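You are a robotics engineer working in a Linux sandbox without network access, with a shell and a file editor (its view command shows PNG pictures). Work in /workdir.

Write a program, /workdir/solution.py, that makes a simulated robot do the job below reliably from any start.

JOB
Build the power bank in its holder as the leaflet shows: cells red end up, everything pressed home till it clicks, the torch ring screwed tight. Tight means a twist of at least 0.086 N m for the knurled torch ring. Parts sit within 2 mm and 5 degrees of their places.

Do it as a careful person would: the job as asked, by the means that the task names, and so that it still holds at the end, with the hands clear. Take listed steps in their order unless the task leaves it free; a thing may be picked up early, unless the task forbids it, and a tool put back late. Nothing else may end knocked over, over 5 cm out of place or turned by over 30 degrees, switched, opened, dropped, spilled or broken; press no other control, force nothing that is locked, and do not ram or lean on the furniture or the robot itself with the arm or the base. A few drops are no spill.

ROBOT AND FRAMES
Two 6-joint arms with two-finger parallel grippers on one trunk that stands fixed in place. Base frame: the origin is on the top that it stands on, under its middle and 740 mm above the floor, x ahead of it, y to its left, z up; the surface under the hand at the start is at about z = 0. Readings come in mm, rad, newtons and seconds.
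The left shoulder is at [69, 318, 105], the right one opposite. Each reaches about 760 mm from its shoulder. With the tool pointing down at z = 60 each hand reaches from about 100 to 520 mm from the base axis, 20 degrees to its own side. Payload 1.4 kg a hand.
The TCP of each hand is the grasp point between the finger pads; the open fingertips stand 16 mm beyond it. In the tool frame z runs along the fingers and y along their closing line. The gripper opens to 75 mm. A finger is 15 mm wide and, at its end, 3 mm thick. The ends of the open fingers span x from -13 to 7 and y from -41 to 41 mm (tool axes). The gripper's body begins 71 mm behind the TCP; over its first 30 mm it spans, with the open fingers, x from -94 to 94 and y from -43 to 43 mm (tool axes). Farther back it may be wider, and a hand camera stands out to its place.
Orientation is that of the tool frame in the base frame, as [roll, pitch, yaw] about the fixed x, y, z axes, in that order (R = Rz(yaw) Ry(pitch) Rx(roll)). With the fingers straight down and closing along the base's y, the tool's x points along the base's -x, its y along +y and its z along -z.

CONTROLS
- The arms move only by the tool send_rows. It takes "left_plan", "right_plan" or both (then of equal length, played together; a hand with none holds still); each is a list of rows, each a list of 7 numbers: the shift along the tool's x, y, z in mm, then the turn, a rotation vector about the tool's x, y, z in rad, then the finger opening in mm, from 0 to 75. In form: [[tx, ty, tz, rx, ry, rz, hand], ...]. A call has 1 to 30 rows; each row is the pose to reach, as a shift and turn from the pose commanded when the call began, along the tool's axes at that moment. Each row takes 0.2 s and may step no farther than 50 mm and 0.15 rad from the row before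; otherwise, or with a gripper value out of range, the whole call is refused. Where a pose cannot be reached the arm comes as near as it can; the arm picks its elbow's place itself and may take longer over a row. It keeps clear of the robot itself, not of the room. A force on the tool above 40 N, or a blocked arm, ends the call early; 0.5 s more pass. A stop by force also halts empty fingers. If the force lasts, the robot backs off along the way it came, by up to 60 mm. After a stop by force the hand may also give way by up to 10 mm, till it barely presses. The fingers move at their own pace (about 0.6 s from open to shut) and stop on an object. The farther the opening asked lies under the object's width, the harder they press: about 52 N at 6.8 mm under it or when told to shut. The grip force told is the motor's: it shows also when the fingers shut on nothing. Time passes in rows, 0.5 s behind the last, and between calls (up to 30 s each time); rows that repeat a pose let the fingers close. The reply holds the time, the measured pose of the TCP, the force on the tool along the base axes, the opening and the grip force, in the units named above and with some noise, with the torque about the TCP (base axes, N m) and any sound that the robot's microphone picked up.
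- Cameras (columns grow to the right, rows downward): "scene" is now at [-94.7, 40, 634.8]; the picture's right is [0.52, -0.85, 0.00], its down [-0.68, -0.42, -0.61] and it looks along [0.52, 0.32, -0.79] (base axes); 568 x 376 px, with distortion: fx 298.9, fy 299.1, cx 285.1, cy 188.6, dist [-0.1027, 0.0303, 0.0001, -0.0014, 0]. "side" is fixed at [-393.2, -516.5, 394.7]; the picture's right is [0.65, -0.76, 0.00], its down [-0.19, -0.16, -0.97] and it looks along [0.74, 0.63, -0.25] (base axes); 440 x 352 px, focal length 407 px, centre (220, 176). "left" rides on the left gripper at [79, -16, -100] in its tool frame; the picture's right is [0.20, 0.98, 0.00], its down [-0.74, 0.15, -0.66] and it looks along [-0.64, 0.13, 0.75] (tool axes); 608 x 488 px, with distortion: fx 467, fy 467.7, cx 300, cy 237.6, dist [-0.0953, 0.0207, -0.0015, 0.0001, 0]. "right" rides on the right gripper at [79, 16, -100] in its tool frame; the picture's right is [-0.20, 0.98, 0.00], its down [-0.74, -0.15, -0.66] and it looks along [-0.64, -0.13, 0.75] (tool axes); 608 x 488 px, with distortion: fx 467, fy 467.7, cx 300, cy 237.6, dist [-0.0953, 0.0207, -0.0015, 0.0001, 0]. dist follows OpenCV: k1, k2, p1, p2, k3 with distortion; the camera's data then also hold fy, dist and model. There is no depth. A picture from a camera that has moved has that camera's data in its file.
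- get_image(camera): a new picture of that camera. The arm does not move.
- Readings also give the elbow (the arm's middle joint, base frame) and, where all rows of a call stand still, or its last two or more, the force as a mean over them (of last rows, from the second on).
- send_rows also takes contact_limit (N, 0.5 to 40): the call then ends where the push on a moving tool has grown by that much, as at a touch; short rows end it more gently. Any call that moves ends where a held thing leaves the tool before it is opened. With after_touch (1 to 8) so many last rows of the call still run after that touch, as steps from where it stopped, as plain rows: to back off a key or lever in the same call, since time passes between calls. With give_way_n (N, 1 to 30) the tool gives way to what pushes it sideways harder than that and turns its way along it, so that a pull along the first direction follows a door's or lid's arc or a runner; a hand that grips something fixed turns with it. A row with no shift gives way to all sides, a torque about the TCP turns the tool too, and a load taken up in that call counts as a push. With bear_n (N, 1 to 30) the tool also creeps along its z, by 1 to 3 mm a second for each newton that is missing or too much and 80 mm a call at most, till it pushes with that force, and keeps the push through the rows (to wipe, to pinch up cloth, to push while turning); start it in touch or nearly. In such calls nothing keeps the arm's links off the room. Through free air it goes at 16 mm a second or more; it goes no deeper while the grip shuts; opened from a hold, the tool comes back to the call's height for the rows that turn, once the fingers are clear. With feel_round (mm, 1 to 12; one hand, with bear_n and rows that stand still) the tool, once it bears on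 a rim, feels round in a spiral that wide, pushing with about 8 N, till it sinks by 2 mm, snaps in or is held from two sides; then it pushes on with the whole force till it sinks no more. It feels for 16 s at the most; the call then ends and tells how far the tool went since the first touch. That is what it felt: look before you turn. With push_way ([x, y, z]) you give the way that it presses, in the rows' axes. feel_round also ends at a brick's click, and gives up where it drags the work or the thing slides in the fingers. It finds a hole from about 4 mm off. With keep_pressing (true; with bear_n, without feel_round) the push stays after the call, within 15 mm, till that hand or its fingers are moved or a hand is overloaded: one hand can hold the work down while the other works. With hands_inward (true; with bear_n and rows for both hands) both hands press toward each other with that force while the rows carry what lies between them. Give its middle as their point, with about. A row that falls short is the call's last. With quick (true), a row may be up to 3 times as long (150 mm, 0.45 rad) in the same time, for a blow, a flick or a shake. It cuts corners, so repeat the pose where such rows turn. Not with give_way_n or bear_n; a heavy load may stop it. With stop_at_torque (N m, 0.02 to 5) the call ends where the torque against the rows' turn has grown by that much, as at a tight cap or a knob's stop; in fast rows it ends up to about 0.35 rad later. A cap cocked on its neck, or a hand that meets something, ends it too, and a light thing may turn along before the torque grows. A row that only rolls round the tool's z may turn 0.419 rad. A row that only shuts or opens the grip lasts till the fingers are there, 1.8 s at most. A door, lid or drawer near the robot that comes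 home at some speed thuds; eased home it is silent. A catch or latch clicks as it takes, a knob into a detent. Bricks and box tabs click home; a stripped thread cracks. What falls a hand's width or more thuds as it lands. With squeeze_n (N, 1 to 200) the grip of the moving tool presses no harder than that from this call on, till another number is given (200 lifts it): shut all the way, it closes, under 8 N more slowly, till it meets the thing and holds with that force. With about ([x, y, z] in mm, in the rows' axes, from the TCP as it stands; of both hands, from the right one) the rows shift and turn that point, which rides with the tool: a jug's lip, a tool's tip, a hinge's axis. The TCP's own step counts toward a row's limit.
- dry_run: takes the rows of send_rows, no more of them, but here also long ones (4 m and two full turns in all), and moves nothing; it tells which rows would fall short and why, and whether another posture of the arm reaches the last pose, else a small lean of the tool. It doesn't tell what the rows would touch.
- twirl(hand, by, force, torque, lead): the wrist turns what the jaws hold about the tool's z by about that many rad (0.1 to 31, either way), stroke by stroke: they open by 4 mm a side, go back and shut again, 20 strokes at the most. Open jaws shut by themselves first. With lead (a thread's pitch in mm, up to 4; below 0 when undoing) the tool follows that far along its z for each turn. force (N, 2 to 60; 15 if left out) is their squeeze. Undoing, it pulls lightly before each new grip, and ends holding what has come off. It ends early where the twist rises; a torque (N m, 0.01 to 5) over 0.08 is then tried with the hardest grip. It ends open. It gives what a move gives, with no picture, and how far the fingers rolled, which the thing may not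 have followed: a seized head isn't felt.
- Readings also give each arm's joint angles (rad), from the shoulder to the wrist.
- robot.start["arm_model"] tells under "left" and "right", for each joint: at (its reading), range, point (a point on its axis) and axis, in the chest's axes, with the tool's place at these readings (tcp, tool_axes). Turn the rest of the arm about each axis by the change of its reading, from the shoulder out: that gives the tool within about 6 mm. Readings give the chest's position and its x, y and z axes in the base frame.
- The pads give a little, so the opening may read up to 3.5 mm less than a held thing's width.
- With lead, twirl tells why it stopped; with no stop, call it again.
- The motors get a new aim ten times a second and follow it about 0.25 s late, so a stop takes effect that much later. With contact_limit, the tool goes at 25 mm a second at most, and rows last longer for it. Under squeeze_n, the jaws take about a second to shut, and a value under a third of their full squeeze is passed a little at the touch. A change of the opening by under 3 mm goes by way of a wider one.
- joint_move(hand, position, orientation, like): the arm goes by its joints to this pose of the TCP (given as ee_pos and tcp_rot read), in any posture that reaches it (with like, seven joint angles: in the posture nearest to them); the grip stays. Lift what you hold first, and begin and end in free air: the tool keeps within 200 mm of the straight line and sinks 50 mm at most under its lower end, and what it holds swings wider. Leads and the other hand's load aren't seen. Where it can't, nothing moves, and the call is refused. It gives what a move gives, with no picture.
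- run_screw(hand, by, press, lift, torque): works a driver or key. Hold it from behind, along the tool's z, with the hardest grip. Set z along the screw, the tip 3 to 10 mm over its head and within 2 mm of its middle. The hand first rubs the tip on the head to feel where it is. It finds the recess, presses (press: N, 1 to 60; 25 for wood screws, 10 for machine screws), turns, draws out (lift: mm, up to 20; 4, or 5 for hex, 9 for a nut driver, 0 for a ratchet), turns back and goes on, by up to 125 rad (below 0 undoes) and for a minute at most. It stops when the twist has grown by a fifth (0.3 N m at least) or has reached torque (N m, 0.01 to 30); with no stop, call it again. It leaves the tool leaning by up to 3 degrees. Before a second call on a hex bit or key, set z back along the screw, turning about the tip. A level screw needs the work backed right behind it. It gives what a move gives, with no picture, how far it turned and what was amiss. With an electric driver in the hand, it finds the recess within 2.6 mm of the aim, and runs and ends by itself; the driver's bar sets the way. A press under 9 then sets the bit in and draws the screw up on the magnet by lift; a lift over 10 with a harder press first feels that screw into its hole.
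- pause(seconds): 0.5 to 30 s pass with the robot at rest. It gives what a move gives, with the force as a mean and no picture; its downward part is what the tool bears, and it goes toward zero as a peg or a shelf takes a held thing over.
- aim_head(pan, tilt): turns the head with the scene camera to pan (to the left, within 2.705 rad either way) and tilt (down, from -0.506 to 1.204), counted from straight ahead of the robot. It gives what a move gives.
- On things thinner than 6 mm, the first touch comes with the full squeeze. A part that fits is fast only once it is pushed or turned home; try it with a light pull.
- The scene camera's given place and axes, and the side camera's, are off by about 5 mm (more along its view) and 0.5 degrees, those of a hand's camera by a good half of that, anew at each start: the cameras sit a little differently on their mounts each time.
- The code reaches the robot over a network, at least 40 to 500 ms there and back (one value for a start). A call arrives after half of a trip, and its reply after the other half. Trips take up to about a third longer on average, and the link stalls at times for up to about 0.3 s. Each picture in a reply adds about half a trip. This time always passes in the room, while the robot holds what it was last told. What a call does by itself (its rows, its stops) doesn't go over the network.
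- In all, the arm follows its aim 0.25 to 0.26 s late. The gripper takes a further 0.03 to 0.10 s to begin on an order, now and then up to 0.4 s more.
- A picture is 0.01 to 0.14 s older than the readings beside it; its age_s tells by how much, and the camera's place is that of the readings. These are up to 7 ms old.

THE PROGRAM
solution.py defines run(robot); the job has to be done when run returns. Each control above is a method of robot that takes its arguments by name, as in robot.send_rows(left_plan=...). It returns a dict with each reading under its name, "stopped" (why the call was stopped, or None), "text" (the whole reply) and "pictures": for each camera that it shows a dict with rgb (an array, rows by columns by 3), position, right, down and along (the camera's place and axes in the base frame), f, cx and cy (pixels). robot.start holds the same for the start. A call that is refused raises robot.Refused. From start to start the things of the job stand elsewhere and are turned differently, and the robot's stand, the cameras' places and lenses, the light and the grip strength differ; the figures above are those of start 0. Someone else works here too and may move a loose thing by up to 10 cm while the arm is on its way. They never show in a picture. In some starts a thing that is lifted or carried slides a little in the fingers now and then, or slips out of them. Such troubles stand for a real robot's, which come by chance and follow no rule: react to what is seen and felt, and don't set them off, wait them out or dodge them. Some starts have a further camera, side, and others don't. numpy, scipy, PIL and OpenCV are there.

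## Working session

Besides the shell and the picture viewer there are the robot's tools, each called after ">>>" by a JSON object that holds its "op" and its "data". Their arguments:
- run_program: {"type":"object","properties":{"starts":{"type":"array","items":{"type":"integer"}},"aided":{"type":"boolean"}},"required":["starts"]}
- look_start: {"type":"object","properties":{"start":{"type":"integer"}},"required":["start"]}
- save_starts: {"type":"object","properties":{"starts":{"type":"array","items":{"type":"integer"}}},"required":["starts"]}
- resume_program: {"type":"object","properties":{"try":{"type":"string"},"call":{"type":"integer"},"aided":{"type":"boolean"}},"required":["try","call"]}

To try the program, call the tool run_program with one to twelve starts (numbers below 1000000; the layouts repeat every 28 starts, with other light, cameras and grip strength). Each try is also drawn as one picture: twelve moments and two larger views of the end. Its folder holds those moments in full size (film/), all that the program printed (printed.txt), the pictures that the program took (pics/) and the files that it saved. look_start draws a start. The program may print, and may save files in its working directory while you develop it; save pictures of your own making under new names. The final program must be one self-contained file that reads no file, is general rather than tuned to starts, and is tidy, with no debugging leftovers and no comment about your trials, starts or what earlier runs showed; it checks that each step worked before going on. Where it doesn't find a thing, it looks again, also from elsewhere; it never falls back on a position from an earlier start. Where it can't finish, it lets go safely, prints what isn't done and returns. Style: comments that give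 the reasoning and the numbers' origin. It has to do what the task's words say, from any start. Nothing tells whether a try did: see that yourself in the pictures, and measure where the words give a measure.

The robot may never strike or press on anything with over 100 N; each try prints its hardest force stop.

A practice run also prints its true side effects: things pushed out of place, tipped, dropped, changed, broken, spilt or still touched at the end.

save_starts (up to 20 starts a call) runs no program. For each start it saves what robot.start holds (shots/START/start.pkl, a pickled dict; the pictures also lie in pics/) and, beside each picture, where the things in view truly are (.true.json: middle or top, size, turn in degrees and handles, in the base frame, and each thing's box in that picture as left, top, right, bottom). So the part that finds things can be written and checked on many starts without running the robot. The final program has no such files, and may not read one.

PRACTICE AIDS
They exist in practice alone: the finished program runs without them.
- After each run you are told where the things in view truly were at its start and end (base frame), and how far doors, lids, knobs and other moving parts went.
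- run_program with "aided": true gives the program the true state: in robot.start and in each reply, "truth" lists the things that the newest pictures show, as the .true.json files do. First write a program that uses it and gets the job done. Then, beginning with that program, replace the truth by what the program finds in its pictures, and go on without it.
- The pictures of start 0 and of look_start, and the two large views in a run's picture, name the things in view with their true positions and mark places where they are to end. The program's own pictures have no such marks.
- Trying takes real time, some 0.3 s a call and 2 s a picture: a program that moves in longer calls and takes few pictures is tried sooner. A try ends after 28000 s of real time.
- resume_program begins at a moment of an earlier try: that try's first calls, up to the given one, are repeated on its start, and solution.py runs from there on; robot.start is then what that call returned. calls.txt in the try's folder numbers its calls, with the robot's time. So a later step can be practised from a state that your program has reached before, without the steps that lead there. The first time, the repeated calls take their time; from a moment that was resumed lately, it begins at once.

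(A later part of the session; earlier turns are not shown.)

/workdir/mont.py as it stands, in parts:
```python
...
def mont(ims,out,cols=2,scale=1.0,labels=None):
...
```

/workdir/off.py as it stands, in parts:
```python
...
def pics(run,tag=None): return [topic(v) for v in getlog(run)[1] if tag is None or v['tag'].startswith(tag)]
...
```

```bash
cd /workdir && cat src/50_find.py src/55_bench.py dev/base.py dev/s1.py off.py
```

```text
# ----------------------------------------------------------------------------
# Finding things in a picture.
# ----------------------------------------------------------------------------
def peaks(score, least, apart):
    """Rows and columns of the local maxima above least, the highest first."""
    top = (score > least) & (score == cv2.dilate(score, np.ones((apart, apart), np.uint8)))
    return sorted(zip(*np.nonzero(top)), key=lambda at: -score[at])


def find_holders(picture):
    """Poses at which the scene picture may show the holder, the likeliest first: a white frame
    that is brighter on all four sides than both the black foot in it and the mat round it."""
    step = 3.0  # mm, about a pixel
    y, x = np.meshgrid(np.arange(-750, 750, step), np.arange(100, 600, step))
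    uv = picture.pixels(np.stack([x, y, np.full(x.shape, HOLDER_TOP)], -1))
    blue = np.log(sample(picture.smooth, uv)[..., 2] + 12)
    v, u = np.meshgrid(*[np.arange(-36, 37) * step] * 2)
    yaws, scores = np.arange(0, 180, 6) * DEG, []
    for yaw in yaws:
        a, b = u * np.cos(yaw) + v * np.sin(yaw), v * np.cos(yaw) - u * np.sin(yaw)

        def mean(where):
            return cv2.filter2D(blue, -1, where.astype(np.float32) / where.sum())

        foot = np.maximum(*[mean((abs(a - s * 27) < 26) & (abs(b) < 20)) for s in (-1, 1)])
        frame = np.array([mean((abs(a - s * 68) < 5) & (abs(b) < 24)) for s in (-1, 1)]
                         + [mean((abs(b - s * 35) < 4) & (abs(a) < 60)) for s in (-1, 1)])
        mat = np.array([mean((abs(a - s * 90) < 7) & (abs(b) < 30)) for s in (-1, 1)]
                       + [mean((abs(b - s * 56) < 7) & (abs(a) < 60)) for s in (-1, 1)])
        scores.append(np.minimum(0.7 * (frame.min(0) - foot), np.median(frame - mat, 0)) * picture.sees(uv))
    scores = np.array(scores, np.float32)
    found = []
    for at in peaks(scores.max(0), 0.2, 21)[:4]:
        guess = inv(picture.pose) @ flat(x[at], y[at], 0, yaws[scores.argmax(0)[at]])
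        fit = Fit(picture, holder_edges, guess, spread(4, 4, 0.1, 0.1, 0.1, 4), (3, 2))
        T = picture.pose @ fit.pose
        found.append((scores.max(0)[at] * fit.share, flat(T[0, 3], T[1, 3], 0, yaw_of(T))))
        log("holder?", vec(found[-1][1]), round(scores.max(0)[at], 2), round(fit.share, 2))  #D
    return [T for _, T in sorted(found, key=lambda pair: -pair[0])]


# ----------------------------------------------------------------------------
# The work bench: where the holder and the parts are.
# ----------------------------------------------------------------------------
class Bench:
    # The hand's views of the holder for calibrating: the tool's yaw, outward lean and sideways lean (degrees)
    # and the camera's distance. They turn each wrist joint both ways and keep the fingers above the parts.
    VANTAGES = ((-90, 0, 0, 250), (-50, 15, 10, 260), (0, 0, -15, 240), (0, 5, 10, 270), (50, -12, 0, 225),
                (100, 10, 10, 240), (80, 0, 0, 225))

    def __init__(self, robot):
        self.robot = robot
        self.arms = [Arm(robot, hand) for hand in ARM_BASE]
        self.lenses = {}  # a picture of each hand, to tell what it would see from elsewhere
        self.calibration = None
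        self.busy = None  # the arm that is not parked
        self.things = []  # the loose parts
        self.stack = 19.0  # the height of the work in the holder

    @property
    def holder(self):
        return self.calibration.holder

    @property
    def ceiling(self):
        """The height above which the hand and its load may cross: the tallest part, the sleeve, stands 80 high."""
        return max(95.0, self.stack + 12)

    def park(self):
        if self.busy:
            self.busy.travel(PARKED, self.ceiling)
        self.busy = None

    def travel(self, arm, q):
        if arm is not self.busy:
            self.park()
        self.busy = arm
        arm.travel(q, self.ceiling)

    def find_holder(self):
        for arm in self.arms:
            arm.learn_aim(rise=15)
            self.travel(arm, PARKED)
            self.busy, self.lenses[arm] = None, arm.look()
        pan = self.robot.start["head pan, tilt"][0]
        for aside in (0.0, -0.6, 0.6):
            self.robot.aim_head(pan=pan + aside, tilt=0.98)
            for guess in find_holders(Picture(self.robot.get_image(camera="scene")["pictures"]["scene"]))[:2]:
                for arm in self.arms:
                    arm.model.set(0 * arm.model.errors)
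                self.calibration = Calibration([arm.model for arm in self.arms], guess)
                self.arms.sort(key=lambda arm: arm.outward(guess)[1])
                if self.calibrate(self.arms[0]):
                    # The other arm joins in only where it is near enough to look at the holder.
                    if self.arms[1].outward(guess)[1] > 540 or not self.calibrate(self.arms[1]):
                        del self.arms[1]
                    return
        raise Trouble("the holder was not found")

    def calibrate(self, arm):
        """Looks at the holder from several sides, first from high up. Tells whether it is there."""
        middle = apply(self.holder, [(0, 0, HOLDER_TOP)])
        corners = apply(self.holder, [(x, y, HOLDER_TOP) for x in (-75, 0, 75) for y in (-40, 0, 40)])
        arm.opening = OPEN
        if not any(self.view_holder(*view) for views in self.overviews(corners, [arm], 2) for view in views):
            return False
        way = arm.outward(self.holder)[0]
        for yaw, out, side, distance in self.VANTAGES:
            T = turn(2, np.arctan2(way[1], way[0])) @ turn(1, -out * DEG) @ turn(0, side * DEG) @ turn(2, yaw * DEG) @ DOWN
            ahead = apply(T @ arm.model.mount, [(0, -0.22 * distance, distance)])  # in the picture's free half
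            T = shift(*(middle - ahead)[0]) @ T
            T = shift(*way * max(0, 175 - arm.outward(T @ shift(-44, 0, -200))[1])) @ T  # keeps the wrist off the arm itself
            if arm.room(T) > -0.3:
                q = arm.aloft(arm.leaning(T), self.ceiling, finger_points(OPEN))
                if arm.allows(arm.route(q, self.ceiling)):
                    self.view_holder(arm, q)
        log("errors", arm.hand, (arm.model.errors / arm.model.SIGMA).round(1), vec(self.holder))  #D
        return True

    def view_holder(self, arm, q):
        """Adds a picture of the fingers and the holder to the calibration. Tells whether the holder was in it."""
        self.travel(arm, q)
        picture, calibration = arm.look(), self.calibration
        first = not any(model is arm.model for model, *_ in calibration.holder_views)
        masked, picture.clear = picture.clear, np.ones_like(picture.clear)
        J = twists(inv(arm.model.mount))
        fit = Fit(picture, lambda eye: finger_edges(OPEN), inv(arm.model.mount), J.T @ spread(2, 2, 3, 0.3, 0.3, 0.3) @ J,
                  (20, 16, 12, 8, 5, 3, 2) if first else (6, 3, 2))
        if fit.share > 0.5:
            calibration.finger_views.append((arm.model, fit))
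        fingers = fit.share  #D
        picture.clear = masked
        guess, prior = calibration.prior(arm.model, arm.q)
        offsets = np.arange(-32, 33, 8) if first else (-8, 0, 8)
        fit = max((Fit(picture, lambda eye: holder_edges(eye, self.stack), guess, prior / 4, (14, 8, 5, 3, 2), guess @ shift(x, y))
                   for x in offsets for y in offsets), key=lambda fit: fit.count)
        keep(arm, picture, "holder", fit=fit.pose)  #D
        log("cal", round(fingers, 2), round(fit.share, 2), fit.count, vec(inv(guess) @ fit.pose))  #D
        if fit.share < 0.62 or fit.count < 40:
            return False
        calibration.holder_views.append((arm.model, arm.q, fit))
        calibration.solve(3)
        return True

    def lookouts(self, arm):
        """Postures in which the hand's camera looks down from 300 to 400 mm, near the arm or farther out."""
        for swing in range(-140, 141, 7):
            for shoulder, elbow, lean in ((-12, 17, 0), (2, -10, 14), (8, -32, 30)):
                for side in (-1, 1):
                    q = np.array([swing, shoulder, elbow, -lean - shoulder - elbow, 22 * side, -90 * side]) * DEG
                    if self.clearance(apply(arm.model.tool(q), BODY), self.fixtures()) > 45:
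                        yield q

    def overviews(self, points, arms, rounds):
        """Rounds of few lookouts (arm and joints); with each round every point is seen from one place more."""
        choices, shown = [], []
        for arm in arms:
            lens = self.lenses[arm]
            margin = cv2.distanceTransform(np.pad(lens.clear, 1).astype(np.uint8), cv2.DIST_L2, 3)
            for q in self.lookouts(arm):
                P = apply(inv(arm.model.tool(q) @ arm.model.mount), points)
                inside = sample(margin, lens.project(P)[None] + 1)[0]
                choices.append((arm, q))
                shown.append((inside > 30) * (P[:, 2] < 520) * (1 + inside / 3000))
        shown, wanted = np.array(shown), np.zeros(len(points))
        for _ in range(rounds):
            wanted, picked = wanted + 1, []
            while (shown @ (wanted > 0)).max() > 0.004 * len(points):
                best = (shown @ (wanted > 0)).argmax()
                wanted, shown[best] = wanted - (shown[best] > 0), 0
                picked.append(choices[best])
            yield sorted(picked, key=lambda view: (view[0] is not self.busy, view[1][5], view[1][0] * view[1][5]))

    def fixtures(self):
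        """What the hand must keep off besides the parts, as boxes (pose and size). The room is only trusted
        to be free over the job's mat, which reaches 255 mm behind the holder, and 150 mm to its sides."""
        x, y = self.holder[:2, 3]
        return [(shift(5, 0), (115, 115, 50)), (shift(10, 0) @ turn(1, -0.2), (50, 50, 700)),  # the head's post
                (shift(x + 270, y) @ turn(1, 0.2) @ shift(200), (400, 3000, 900)),  # the leaflet, which leans back
                (shift(x, y + 750), (3000, 400, 900))]

    @staticmethod
    def clearance(points, boxes):
        """The least distance of the points from the boxes; below 0 inside one."""
        least = np.inf
        for pose, size in boxes:
            out = abs(apply(inv(pose), points) - (0, 0, size[2] / 2)) - np.array(size) / 2
            least = min(least, (np.linalg.norm(np.maximum(out, 0), axis=1) + np.minimum(out.max(1), 0)).min())
        return least

    def zone(self):
        """Points all over the stretch of table on which the job's parts may lie."""
        x, y = self.holder[:2, 3]
        points = np.array([(a, b, 30.0) for a in np.arange(-30, x + 320, 25) for b in np.arange(y - 420, y + 360, 25)])
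        return points[np.min([np.linalg.norm(points[:, :2] - base[:2], axis=1) for base in [*ARM_BASE.values(), (0, 0)]], 0) > 70]


import pickle,os,time,traceback
cv2.setNumThreads(1)
np.set_printoptions(precision=2,suppress=True,linewidth=250)
LOG=[];VIEWS=[]
def log(*a):
    with open('log.txt','a') as f: print(*a,file=f)
def vec(T): return to_vec(T)*[1,1,1,1/DEG,1/DEG,1/DEG]
class Rec:
    def __init__(s,robot,n0=0): s.r=robot;s.start=robot.start;s.Refused=robot.Refused;s.n=n0
    def __getstate__(s): return {'n':s.n}
    def __setstate__(s,d): s.__dict__.update(d)
    def __getattr__(s,n):
        if n.startswith('__'): raise AttributeError(n)
        def f(**k):
            r=getattr(s.r,n)(**k);s.n+=1
            LOG.append((s.n,n,{a:b for a,b in k.items() if 'plan' not in a},{a:b for a,b in r.items() if a not in('pictures','text')}))
            ex={a:b for a,b in r.items() if not a.startswith(('left_','right_','chest','head','stops so')) and a not in('pictures','text','truth','clock','taken') and 'joints allow' not in a and b}
            if ex: log('   #',s.n,n,str(ex)[:330])
            return r
        return f
def keep(arm,p,tag,**k):
    if not hasattr(p,'jpg'): p.jpg=cv2.imencode('.jpg',p.rgb[:,:,::-1],[cv2.IMWRITE_JPEG_QUALITY,96,cv2.IMWRITE_JPEG_SAMPLING_FACTOR,cv2.IMWRITE_JPEG_SAMPLING_FACTOR_444])[1]
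    VIEWS.append(dict(tag=tag,n=arm.robot.n,jpg=p.jpg,focal=p.focal,centre=p.centre,dist=p.dist,pose=p.pose,clear=cv2.imencode('.png',p.clear.astype(np.uint8))[1],q=arm.q,width=arm.width,hand=arm.hand,mount=arm.model.mount,**k))
def run(robot):
    import sys,types
    m=types.ModuleType('sol');m.__dict__.update(globals());sys.modules['sol']=m
    for v in list(globals().values()):
        if isinstance(v,(type,types.FunctionType)) and v.__module__==__name__: v.__module__='sol'
    t=time.time()
    try: main(Rec(robot))
    except Exception: log(traceback.format_exc());print(traceback.format_exc()[-300:])
    finally: log('end',len(LOG),'calls',round(time.time()-t),'s, cpu',round(time.process_time()));pickle.dump((LOG,VIEWS),open('log.pkl','wb'))
def main(robot):
    b=Bench(robot);b.find_holder()
    for k,views in enumerate(b.overviews(b.zone(),b.arms,2)):
      for arm,q in views:
        try: b.travel(arm,q)
        except Trouble as t: log('TROUBLE',q/DEG,t);arm.learn_aim();continue
        keep(arm,arm.look(),'survey',first=k==0,holder=b.holder)
import glob
for _f in sorted(glob.glob('/workdir/src/*.py'))+['/workdir/dev/base.py']: exec(compile(open(_f).read(),_f,'exec'))
from mont import *
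from scipy.optimize import least_squares
log=print
def getlog(run): return pickle.load(open(glob.glob(f'/workdir/runs/{run}')[0]+'/log.pkl','rb'))
def topic(v):
    p=Picture.__new__(Picture);p.rgb=v['rgb'] if 'rgb' in v else cv2.imdecode(v['jpg'],1)[:,:,::-1].copy();p.height,p.width=p.rgb.shape[:2];p.focal,p.centre,p.dist,p.pose=v['focal'],v['centre'],v['dist'],v['pose']
    p.smooth=cv2.GaussianBlur(p.rgb.astype(np.float32),(0,0),0.7);p.clear=(np.unpackbits(v['clear']).reshape(p.height,p.width) if 'rgb' in v else cv2.imdecode(v['clear'],0))>0;p.v=v;return p
def pics(run,tag=None): return [topic(v) for v in getlog(run)[1] if tag is None or v['tag'].startswith(tag)]
def draw(p,shape,T,fit=None,sc=2,size=None,crop=True):
    uv=p.project(apply(T,shape(inv(T)[:3,3])[:,:3]))
    lo=np.clip(uv.min(0)-15,0,[p.width-10,p.height-10]);hi=np.clip(uv.max(0)+15,lo+10,[p.width,p.height])
    if not crop: lo=np.zeros(2);hi=np.array([p.width,p.height])
    if size: sc=size/(hi-lo).max()
    im=p.rgb[:,:,::-1].copy();im[~p.clear]=im[~p.clear]*0.7+[40,0,0]
    im=cv2.resize(im,None,fx=sc,fy=sc,interpolation=cv2.INTER_CUBIC)
    for u in uv: cv2.circle(im,tuple(np.rint(((u+.5)*sc-.5)*16).astype(int).tolist()),16,(255,0,255),-1,cv2.LINE_AA,4)
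    if fit is not None and fit.count:
        for u in p.project(apply(T,fit.points)): cv2.circle(im,tuple(np.rint(((u+.5)*sc-.5)*16).astype(int).tolist()),16,(0,255,255),-1,cv2.LINE_AA,4)
    lo=lo*sc;hi=hi*sc
    return im[int(lo[1]):int(hi[1]),int(lo[0]):int(hi[0])][::-1,::-1].copy()
_s=open('/workdir/shapes_dev.py').read();exec(_s[_s.index('def shapefit'):])

class Mock:
    """kinematic stand-in for checking the code's flow"""
    Refused=ValueError
    def __init__(s,n=0):
        s.start=pickle.load(open(f'/workdir/shots/{n}/start.pkl','rb'));s.r={k:v for k,v in s.start.items() if k not in('pictures','arm_model','text')};s.n=0;s.rows=0
    def put(s,h,T,like=None):
        q=least_squares(lambda q:to_vec(inv(T)@tool_at(h,q))*[1,1,1,200,200,200],read_joints(s.r,h)).x;g=1 if h=='left' else -1
        if (q<JOINT_LOW).any() or (q>JOINT_HIGH).any(): print('LIMIT',q/DEG)
        s.r[h+'_ee_pos']=T[:3,3];s.r[h+'_tcp_rot']=Rotation.from_matrix(T[:3,:3]).as_euler('xyz');s.r[h+'_joint angles']=[-g*q[0],q[1],0,q[2]+np.pi/2,q[3]+np.pi/2,g*q[4]+np.pi/2,g*q[5]]
    def joint_move(s,hand,position,orientation,like):
        s.put(hand,read_pose({'a_ee_pos':position,'a_tcp_rot':orientation},'a'));return dict(s.r,stopped=None)
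    def send_rows(s,**k):
        h='left' if 'left_plan' in k else 'right';T=P=read_pose(s.r,h)
        for r in k[h+'_plan']:
            U=T@from_vec(r);v=to_vec(inv(P)@U);P=U;s.rows+=1
            if np.linalg.norm(v[:3])>50 or np.linalg.norm(v[3:])>.15: print('REFUSED',v)
            s.put(h,U)
        return dict(s.r,stopped=None)
    def get_image(s,camera): return {'pictures':s.start['pictures']}
    def aim_head(s,**k): return {}
    def dry_run(s,**k): return {}
def bench(H,cls=None):
    b=(cls or Bench)(Rec(Mock()))
    for arm in b.arms: arm.learn_aim(15);b.lenses[arm]=arm.look()
    b.calibration=Calibration([a.model for a in b.arms],H);b.arms.sort(key=lambda a:a.outward(H)[1]);return b
```

```bash
cd /workdir && cat dev/ex.py; echo ------; cat dev/e4.py; echo -----
```

```text
TIP=16.6
def truth(robot,name):
    return [t for t in robot.start['truth'] if t['name']==name]
def last_truth(names):
    for l in LOG[::-1]:
        if l[1]=='get_image': return [(t['name'][:6],t['centre'],t['yaw'],t['tilt']) for t in l[3].get('truth',[]) if t['name'].startswith(names) and abs(t['centre'][0]-320)<50 and abs(t['centre'][1]-330)<70]
def see(arm,sh,O,tag,R=0):
    p=arm.look();f=brute(p,sh,O,R,4,spread(8,8,3,1.,1.,3));keep(arm,p,tag,fit=f.pose);log('see',tag,round(f.share,2),vec(p.pose@f.pose));return p.pose@f.pose
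def pick(arm,n,O,tipz,width,yaw=None,hover=12,sq=200,gx=0,pitch=0):
    sh=globals()[n+'_edges'];G=shift(gx,0,tipz)@turn(1,-pitch*DEG)@shift(z=TIP)@DOWN
    def fix(O): return O if yaw is None else flat(*O[:3,3],yaw)
    if yaw is None: O=max((O,O@turn(2,np.pi)),key=lambda U:joint_room(arm.hand,U@G))
    O=fix(O)
    hop(arm,shift(z=45)@O@G@shift(15),opening=min(75,width+22));O=fix(see(arm,sh,O,n,8))
    arm.follow([arm.above(O@G,hover)],.5);O=fix(see(arm,sh,O,n))
    pt=shift(z=TIP);arm.line_up(pt,O@G@pt,1.2,2*DEG);arm.lower(pt,O@G@pt,.8)
    log('at',vec(inv(O@G)@arm.pose))
    arm.grip(0,squeeze_n=sq);log('width',arm.width,arm.reply['left_finger_force'])
    arm.straight(shift(z=40)@arm.pose,pace=.4)
    return inhand(arm,n,inv(G))
def inhand(arm,n,held,p=None):
    if p is None:p=arm.look()
    A=twists(shift(z=-12)@held);pr=A.T@spread(3,.3,2,1.5,2,.5)@A
    sh=globals()[n+'_edges'] if n!='cell' else lambda e:cell_edges(e,foot=True)
    f=max((Fit(p,sh,inv(arm.model.mount)@held,pr,r) for r in((4,3,2),(14,8,5,3,2))),key=lambda f:f.count);keep(arm,p,'held'+n,fit=f.pose)
    new=arm.model.mount@f.pose;log('held',round(f.share,2),vec(inv(held)@new),arm.width);return new if f.share>.75 else held
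def box(L,W,H): return np.array([(x*L/2,y*W/2,z) for x in(-1,1) for y in(-1,1) for z in(0,H)])
def holderfix(arm,cal,p=None,held=None,size=None,stack=0):
    if p is None:p=arm.look()
    c=p.clear.copy()
    if held is not None: blot(p,apply(inv(arm.model.mount)@held,box(*size)),4)
    g,pr=cal.prior(arm.model,arm.q)
    if stack: blot(p,apply(g@shift(z=18),box(107,44,stack-18)),3)
    f=Fit(p,holder_edges,g,pr/4,(10,6,4,3,2));keep(arm,p,'holder',fit=f.pose);p.clear=c
    if f.share>.6 and f.count>25: cal.holder_views.append((arm.model,arm.q,f));cal.solve(1)
    arm.local=cal.holder@inv(arm.model.tool(arm.q)@arm.model.mount@f.pose);p.pose=arm.pose@arm.model.mount
    log('holder',round(f.share,2),f.count,vec(inv(g)@f.pose),'sd',np.sqrt(np.diag(np.linalg.inv(f.info+pr)))*[1,1,1,57,57,57]);return p
def hover(arm,cal,n,held,size,rel,h=6,stack=0,z=125,yw=.25):
    hop(arm,shift(z=20)@cal.holder@rel@inv(held),z)
    arm.follow([arm.above(cal.holder@rel@inv(held),h)],.3)
    for k in range(2):
        p=holderfix(arm,cal,None,held,size,stack);held=inhand(arm,n,held,p)
        if not arm.line_up(held,cal.holder@rel,.4+.1*k,yw*DEG):break
    return held
def check(arm,cal,n,rel,stack=0):
    p=holderfix(arm,cal,stack=stack);best=None
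    for dz in(0,4,8):
        f=Fit(p,globals()[n+'_edges'],inv(p.pose)@cal.holder@rel@shift(z=dz),spread(2,2,6,5,5,2),(14,8,5,3,2))
        if best is None or f.count>best.count:best=f
    f=best;keep(arm,p,'check'+n,fit=f.pose);log('check',n,round(f.share,2),vec(inv(cal.holder)@p.pose@f.pose),last_truth(n if n!='cell' else 'lith'))
def state(arm,cal,pt,tag=''):
    r=arm.reply;log(tag,vec(inv(cal.holder)@arm.pose@pt),'lag',(arm.aim-arm.q)/DEG,'F',r.get('left_mean force',r['left_ft_force']),r['left_wrist_torque'],arm.width)
def press(arm,cal,x,y,z,seat,F=20,yaw=0,opening=0):
    pt=shift(2,0,TIP);goal=lambda dz=0:cal.holder@flat(x,y,z+dz,yaw)@DOWN
    arm.follow([arm.above(goal()@inv(pt),5)],.4,opening=opening)
    arm.line_up(pt,goal(),1.5,3*DEG);arm.lower(pt,goal(-1.5),tries=1,free=False);state(arm,cal,pt,'touch')
    arm.push(F,pt,(arm.pose@pt)[2,3]-seat);state(arm,cal,pt,'eased')
def tops(arm,cal):
    hop(arm,cal.holder@shift(z=125)@DOWN@shift(22),0,opening=75);p=holderfix(arm,cal,stack=78);out=[]
    for x,y in GRID:
        f=max((Fit(p,lambda e:cell_edges(e)[:32]-np.eye(12)[2]*64,inv(p.pose)@cal.holder@shift(x,y,77),spread(5,5,.1,3,3,1),(12,6,3,2),inv(p.pose)@cal.holder@shift(x+a,y+b,77)) for a,b in((0,0),(0,5*np.sign(y)),(4,0),(-4,0))),key=lambda f:f.count)
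        out.append(np.r_[(inv(cal.holder)@p.pose@f.pose)[:2,3]-(x,y),f.share])
    keep(arm,p,'tops');log('tops\n',np.array(out).T.round(1),[t[3] for t in last_truth('lith')]);return np.array(out)
def insert(arm,cal,n,held,size,entry,depth,stack,z=140,offs=((0,0),(1.3,0),(-1.3,0),(0,1.3),(0,-1.3))):
    for k,o in enumerate(offs):
        held=hover(arm,cal,n,held,size,shift(*o,entry),stack=stack,z=z if k==0 else 0,yw=.4 if size[0]>50 else 3)
        arm.lower(held,cal.holder@shift(*o,entry-depth),tries=1,free=False);state(arm,cal,held,'low')
        if (arm.pose@held)[2,3]>entry-depth*.6: arm.push(4,shift(z=TIP),1);state(arm,cal,held,'low')
        p=holderfix(arm,cal,None,held,size,stack);held=inhand(arm,n,held,p);state(arm,cal,held,'low')
        if (arm.pose@held)[2,3]<entry-1.3: break
        log('MISSED')
    return held
def after(arm,cal,n,z,stack,w):
    arm.grip(w);arm.straight(shift(z=30)@arm.pose,shift(z=32)@arm.pose@shift(20));check(arm,cal,n,shift(z=z),stack)
------
def reffix(arm,cal,n,z,p=None,held=None,size=None):
    if p is None:p=arm.look()
    c=p.clear.copy();R=cal.holder@shift(z=z)
    if held is not None: blot(p,apply(inv(arm.model.mount)@held,box(*size)),3)
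    g=inv(p.pose)@R;f=Fit(p,globals()[n+'_edges'],g,spread(1.5,1.5,1,.2,.2,.3),(10,6,4,3,2));keep(arm,p,n,fit=f.pose);p.clear=c
    arm.local=R@inv(arm.model.tool(arm.q)@arm.model.mount@f.pose);p.pose=arm.pose@arm.model.mount
    log('ref',round(f.share,2),f.count,vec(inv(g)@f.pose));return p
def around(arm,cal,tag,vs):
    for v in vs:
        T=view_pose(arm.hand,cal.holder[:3,3]+[0,0,80],*v)
        if joint_room(arm.hand,T)<0.08 or T[2,3]<135: log('skip',v,T[2,3]);continue
        hop(arm,T,150,opening=75);p=holderfix(arm,cal,stack=96);keep(arm,p,tag,holder=cal.holder)
VS=((0,0,0,185),(-80,0,0,185),(-40,15,10,190),(45,10,0,185),(83,0,0,185),(83,20,20,190),(0,30,0,210),(-90,20,-25,200))
def over(arm,cal,n,held,size,z):
    rel=cal.holder@shift(z=z);hop(arm,shift(z=15)@rel@inv(held),140);arm.follow([arm.above(rel@inv(held),6)],.3)
    for k in range(3):
        p=reffix(arm,cal,'cover',87,None,held,size);held=inhand(arm,n,held,p)
        if not arm.line_up(held,rel,.4+.1*k,3*DEG):break
    return held
def main(robot):
    arms,cal,held=load(robot,'013_start0/s3');arm=arms['left'];arm.lags=[];pt=shift(z=TIP)
    S=lambda n,h=None:save(n,arms,cal,h)
    log('=== sleeve')
    O=flat(497,50,0,78*DEG);G=shift(0,0,45)@turn(0,-10*DEG)@shift(z=TIP)@DOWN
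    hop(arm,flat(400,130,140,78*DEG)@DOWN,140,opening=75);arm.follow([arm.joints(shift(z=45)@O@G)],.5);O=see(arm,sleeve_edges,O,'sleeve',4)
    arm.straight(shift(z=40)@O@G,O@G,pace=.3);arm.grip(0);arm.straight(shift(z=40)@arm.pose,pace=.3);held=inhand(arm,'sleeve',inv(shift(0,0,45+TIP)@DOWN))
    arm.follow([arm.joints(shift(-40,10,85)@O@G@turn(0,5*DEG)),arm.joints(cal.holder@shift(z=90)@inv(held))],.5)
    arm.straight(cal.holder@shift(z=26)@inv(held),pace=.3)
    for k in range(2):
        p=holderfix(arm,cal,None,held,(115,52,80));held=inhand(arm,'sleeve',held,p);arm.line_up(held,cal.holder@shift(z=19),.5,.5*DEG)
    arm.lower(held,cal.holder@shift(z=14),tries=1,free=False);state(arm,cal,held,'low')
    for F in(6,12): arm.push(F,pt,1);state(arm,cal,held,'eased')
    arm.grip(66);arm.straight(shift(z=45)@arm.pose);after(arm,cal,'sleeve',13,92,75);around(arm,cal,'asleeve',VS[:5]);S('sleeve');log('=== cover')
    held=pick(arm,'cover',flat(502,405,0,18.5*DEG),4,52,pitch=8)
    held=insert(arm,cal,'cover',held,(115,52,10),93,4,92,offs=[(0,0),(1,0),(-1,0)])
    for F in(6,12): arm.push(F,pt,1);state(arm,cal,held,'eased')
    after(arm,cal,'cover',87,95,62);around(arm,cal,'acover',VS);S('cover');log('=== reflector')
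    held=pick(arm,'reflector',flat(552,166),4.5,20,yaw=-15*DEG,pitch=18)
    held=over(arm,cal,'reflector',held,(20,20,10),104)
    arm.lower(held,cal.holder@shift(z=100),tries=1,free=False);state(arm,cal,held,'low')
    p=reffix(arm,cal,'cover',87,None,held,(20,20,10));held=inhand(arm,'reflector',held,p);state(arm,cal,held,'low');S('rlow',held)
    arm.grip(32);keep(arm,arm.look(),'rel');arm.straight(shift(z=20)@arm.pose,pace=.3);keep(arm,arm.look(),'rel')
    press(arm,cal,0,0,108,104,12,opening=14);after(arm,cal,'reflector',94,95,60);around(arm,cal,'arefl',VS[2:6]);S('reflector');log('=== ring')
    held=pick(arm,'ring',flat(501,304),3,31,yaw=70*DEG)
    held=over(arm,cal,'ring',held,(32,32,12),104)
    arm.lower(held,cal.holder@shift(z=100),tries=1,free=False);state(arm,cal,held,'low')
    arm.push(5,pt,1);state(arm,cal,held,'eased');keep(arm,arm.look(),'pre');S('ring',held)
    screw(arm,cal,held,5)
def screw(arm,cal,held,n,sq=15):
    for k in range(n):
        z=(arm.pose@held)[2,3];a0=yaw_of(inv(cal.holder)@arm.pose@held)
        at=lambda a,dz=0:cal.holder@flat(0,0,z+dz,a)@inv(held)
        for h in range(2):
            arm.follow([arm.joints(at(a0-a*DEG,-a/180)) for a in np.arange(10,61,10)+60*h],.7,free=False,bear=3);state(arm,cal,held,'turned')
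        p=reffix(arm,cal,'cover',87,None,held,(32,32,12));h2=inhand(arm,'ring',held,p);state(arm,cal,h2,'ring at')
        arm.grip(44);z=(arm.pose@held)[2,3]
        arm.follow([arm.joints(at(-a*DEG)) for a in np.arange(110,-1,-10)],1);state(arm,cal,held,'back')
        p=reffix(arm,cal,'cover',87,None,held,(32,32,12));h2=inhand(arm,'ring',held,p);state(arm,cal,h2,'ring at')
        arm.line_up(held,at(0),.8,5*DEG)
        arm.grip(0,squeeze_n=sq);state(arm,cal,held,'gripped');save('screw%d'%k,{'left':arm},cal,held)
-----
```

```bash
cd /workdir && head -c 5000 dump.txt; cat dump.py; cat mont.py show.py lg.sh
```

```text
== 0 [189.6, 630.4, 112.2] [3.128, 0.002, -3.135] [398.7, -294.7, 120.8] [3.129, -0.019, 3.136] [0.55, 0.918] [-94.7  40.  634.8] (376, 568, 3) 298.9 (488, 608, 3) 467.0 True [0.2, 0.0, 104.9]
    blue contact plate (378.0, 539.0, 13.0) [107.0, 44.0, 2.0] -83.0 0 [12.0, 14.0] {}
    grey cell spacer (184.0, 348.0, 5.0) [107.0, 44.0, 10.0] -113.0 0 [0.0, 10.0] {}
    orange cell spacer (156.0, 134.0, 8.0) [107.0, 44.0, 15.0] 58.0 0 [0.0, 15.0] {}
    power bank board (198.0, 473.0, 7.0) [98.0, 36.0, 14.0] 143.0 0 [0.0, 15.0] {}
    red contact plate (451.0, 546.0, 13.0) [100.0, 38.0, 2.0] -87.0 0 [12.0, 14.0] {}
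    torch reflector (549.0, 168.0, 5.0) [20.0, 20.0, 10.0] 77.0 0 [0.0, 10.0] {}
    cells 10 [(160, -40, 33, 0), (261, 56, 37, 0), (261, 96, 37, 0), (261, 136, 37, 0), (266, 230, 33, 0), (362, 174, 37, 0), (373, 136, 37, 0), (385, 97, 37, 0), (396, 59, 37, 0), (404, 355, 33, 0)]
== 1 [398.6, 294.8, 116.7] [-3.131, -0.007, -3.137] [397.5, -294.6, 121.7] [3.131, -0.025, 3.141] [-0.134, 0.963] [-86.8  -9.9 631.4] (376, 568, 3) 255.2 (488, 608, 3) 467.0 True [-0.1, -0.0, 105.0]
    blue contact plate (361.0, 130.0, 13.0) [107.0, 44.0, 2.0] -88.0 0 [12.0, 14.0] {}
    grey cell spacer (158.0, 170.0, 5.0) [107.0, 44.0, 10.0] -150.0 0 [0.0, 10.0] {}
    orange cell spacer (419.0, -235.0, 8.0) [107.0, 44.0, 15.0] -94.0 0 [0.0, 15.0] {}
    power bank board (192.0, 29.0, 7.0) [98.0, 36.0, 14.0] -39.0 0 [0.0, 15.0] {}
    red contact plate (435.0, 130.0, 13.0) [100.0, 38.0, 2.0] -92.0 0 [12.0, 14.0] {}
    torch reflector (240.0, -418.0, 5.0) [20.0, 20.0, 10.0] 93.0 0 [0.0, 10.0] {}
    cells 10 [(178, -295, 37, 0), (183, -255, 37, 0), (187, -215, 37, 0), (192, -175, 37, 0), (255, -217, 37, 0), (261, -257, 37, 0), (267, -296, 37, 0), (273, -336, 37, 0), (345, -349, 33, 0), (367, -146, 33, 0)]
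== 2 [398.9, 294.5, 121.3] [-3.131, -0.003, -3.14] [397.5, -295.1, 120.4] [3.129, -0.024, 3.138] [0.414, 0.846] [-86.1  32.4 640.5] (376, 568, 3) 290.6 (488, 608, 3) 467.0 True [0.1, -0.1, 104.9]
    blue contact plate (312.0, 569.0, 13.0) [107.0, 44.0, 2.0] -72.0 0 [12.0, 14.0] {}
    grey cell spacer (92.0, 533.0, 5.0) [107.0, 44.0, 10.0] -103.0 0 [0.0, 10.0] {}
    orange cell spacer (390.0, 343.0, 8.0) [107.0, 44.0, 15.0] -96.0 0 [0.0, 15.0] {}
    power bank board (193.0, 471.0, 7.0) [98.0, 36.0, 14.0] -4.0 0 [0.0, 15.0] {}
    red contact plate (384.0, 589.0, 13.0) [100.0, 38.0, 2.0] -76.0 0 [12.0, 14.0] {}
    torch reflector (209.0, -44.0, 5.0) [20.0, 20.0, 10.0] -111.0 0 [0.0, 10.0] {}
    cells 10 [(130, 193, 37, 0), (145, 156, 37, 0), (160, 119, 37, 0), (175, 81, 37, 0), (315, 143, 37, 0), (317, 103, 37, 0), (318, 63, 37, 0), (355, 10, 33, 0), (444, 117, 33, 0), (445, 313, 33, 0)]
== 3 [397.9, 294.4, 125.4] [-3.129, -0.009, -3.14] [394.8, -294.2, 123.8] [3.127, -0.033, -3.141] [0.628, 1.052] [-104.9   40.   625.2] (376, 568, 3) 288.3 (488, 608, 3) 467.0 True [0.1, -0.0, 104.9]
    blue contact plate (361.0, 530.0, 13.0) [107.0, 44.0, 2.0] -88.0 0 [12.0, 14.0] {}
    grey cell spacer (201.0, 658.0, 5.0) [107.0, 44.0, 10.0] 93.0 0 [0.0, 10.0] {}
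    orange cell spacer (430.0, 196.0, 8.0) [107.0, 44.0, 15.0] -75.0 0 [0.0, 15.0] {}
    power bank board (169.0, 434.0, 7.0) [98.0, 36.0, 14.0] -98.0 0 [0.0, 15.0] {}
    red contact plate (435.0, 530.0, 13.0) [100.0, 38.0, 2.0] -92.0 0 [12.0, 14.0] {}
    torch reflector (509.0, 237.0, 5.0) [20.0, 20.0, 10.0] -67.0 0 [0.0, 10.0] {}
    cells 10 [(189, 0, 33, 0), (212, 141, 37, 0), (223, 179, 37, 0), (227, 347, 33, 0), (234, 217, 37, 0), (245, 256, 37, 0), (308, 12, 37, 0), (311, 52, 37, 0), (314, 92, 37, 0), (367, 142, 33, 0)]
== 4 [394.0, 295.2, 123.9] [-3.131, -0.025, -3.138] [397.1, -294.7, 126.3] [3.129, -0.035, 3.14] [0.29, 1.016] [-92.4  20.2 627.7] (376, 568, 3) 259.7 (488, 608, 3) 467.0 True [0.0, -0.2, 104.8]
    blue contact plate (374.0, 534.0, 13.0) [107.0, 44.0, 2.0] -87.0 0 [12.0, 14.0] {}
    grey cell spacer (211.0, 442.0, 5.0) [107.0, 44.0, 10.0] -180.0 0 [0.0, 10.0] {}
    orange cell spacer (436.0, 359.0, 8.0) [107.0, 44.0, 15.0] -108.0 0 [0.0, 15.0] {}
    power bank board (250.0, 533.0, 7.0) [98.0, 36.0, 14.0] 137.0 0 [0.0, 15.0] {}
    red contact plate (448.0, 535.0, 13.0) [100.0, 38.0, 2.0] -91.0 0 [12.0, 14.0] {}
    torch reflector (193.0, 231.0, 5.0) [20.0, 20.0, 10.0] 72.0 0 [0.0, 10.0] {}
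    cells 10 [(160, -7, 33, 0), (210, 102, 33, 0), (271, 141, 37, 0), (271, 181, 37, 0), (271, 221, 37, 0), (330, 75, 37, 0), (330, 115, 37, 0), (380, 195, 33, 0), (393, 49, 33, 0), (443, 230, 33, 0)]
== 5 [188.9, 628.1, 100.5] [3.135, -0.004, -3.136] [398.2, -294.7, 121.1] [3.131, -0.023, 3.136] [0.45, 0.909] [-90.6  33.6 635.5] (376, 568, 3) 287.4 (488, 608, 3) 467.0 True [0.1, -0.0, 105.1]
    blue contact plate (362.0, 656.0, 13.0) [107.0, 44.0, 2.0] -90.0 0 [12.0, 14.0] {}
    grey cell spacer (154.0, 707.0, 5.0) [107.0, 44.0, 10.0] -63.0 0 [0.0, 10.0] {}
    orange cell spacer (413.0, 245.0, 8.0) [107.0, 44.0, 15.0] -86.0 0 [0.0, 15.0] {}
    power import json,glob,pickle,sys
import numpy as np
for s in range(28):
    st=pickle.load(open(f'shots/{s}/start.pkl','rb'))
    seen={}
    for f in glob.glob(f'shots/{s}/pics/*.true.json'):
        for t in json.load(open(f))['things']:
            seen[(t['name'],tuple(t.get('centre',t.get('top',[]))))]=t
    print('==',s,st['left_ee_pos'],st['left_tcp_rot'],st['right_ee_pos'],st['right_tcp_rot'],st['head pan, tilt'],st['pictures']['scene']['position'],st['pictures']['scene']['rgb'].shape,st['pictures']['scene']['f'],st['pictures']['left']['rgb'].shape,st['pictures']['left']['f'],'side' in st['pictures'], st['chest position'])
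    cells=[]
    for (n,c),t in sorted(seen.items()):
        if n=='lithium cell': cells.append((int(c[0]),int(c[1]),int(c[2]),t['tilt']))
        else: print('   ',n,c,t['size'],t['yaw'],t['tilt'],t['foot_top_z'],{k:v for k,v in t.items() if k not in('name','centre','size','yaw','tilt','foot_top_z','box')})
    print('    cells',len(cells),cells)
import sys,cv2,numpy as np
def mont(ims,out,cols=2,scale=1.0,labels=None):
    ims=[cv2.resize(i,None,fx=scale,fy=scale,interpolation=cv2.INTER_CUBIC if scale>1 else cv2.INTER_AREA) for i in ims]
    H=max(i.shape[0] for i in ims);W=max(i.shape[1] for i in ims)
    rows=(len(ims)+cols-1)//cols
    M=np.zeros((rows*H,cols*W,3),np.uint8)
    for k,i in enumerate(ims):
        i=i.copy()
        if labels: cv2.putText(i,str(labels[k]),(4,14),0,0.45,(0,255,255),1)
        M[k//cols*H:k//cols*H+i.shape[0],k%cols*W:k%cols*W+i.shape[1]]=i
    cv2.imwrite(out,M)
def grid(im,x0,y0,x1,y1,sc,step=20,gamma=1.0):
    c=(255*(im[y0:y1,x0:x1]/255.)**gamma).astype(np.uint8)
    c=cv2.resize(c,None,fx=sc,fy=sc,interpolation=cv2.INTER_CUBIC)
    for x in range((x0+step-1)//step*step,x1,step):
        cv2.putText(c,str(x),(int((x-x0+.5)*sc)-10,10),0,0.33,(0,0,255),1)
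        for y in range((y0+step-1)//step*step,y1,step):
            cv2.circle(c,(int((x-x0+.5)*sc),int((y-y0+.5)*sc)),1,(0,255,0),-1)
    for y in range((y0+step-1)//step*step,y1,step): cv2.putText(c,str(y),(0,int((y-y0+.5)*sc)+3),0,0.33,(0,0,255),1)
    return c
from off import *
import sys
run=sys.argv[1];P=pics(run);sel=eval(sys.argv[2]);size=int(sys.argv[3]) if len(sys.argv)>3 else 500
ims=[];lab=[]
for i in sel:
    p=P[i];n=p.v['tag'].replace('held','').replace('check','');lab.append(f"{i%len(P)} {p.v['tag']} #{p.v['n']}")
    ims.append(draw(p,globals()[n+'_edges'],p.v['fit'],None,size=size,crop=False) if 'fit' in p.v else cv2.resize(p.rgb[::-1,::-1,::-1],None,fx=size/608,fy=size/608))
mont(ims,'v/a.png',min(3,len(ims)),1,lab)
#!/bin/bash
grep -E "$2" runs/$1*/log.txt | sed -E 's/lag \[[^]]*\]//; s/ sd .*//; s/\] \[[^]]*\] ([0-9.]+)$/] \1/; s/ +/ /g; s/send_rows //' | cut -c1-${3:-110}
```

```bash
cd /workdir && cat > t10.py <<'E'
from off import *
P=pics('020_start24','survey');print(len(P))
mont([p.rgb[::-1,::-1,::-1] for p in P[:20]],'v/a.png',5,0.62,list(range(20)))
E
python3 t10.py
```

```text
34
```

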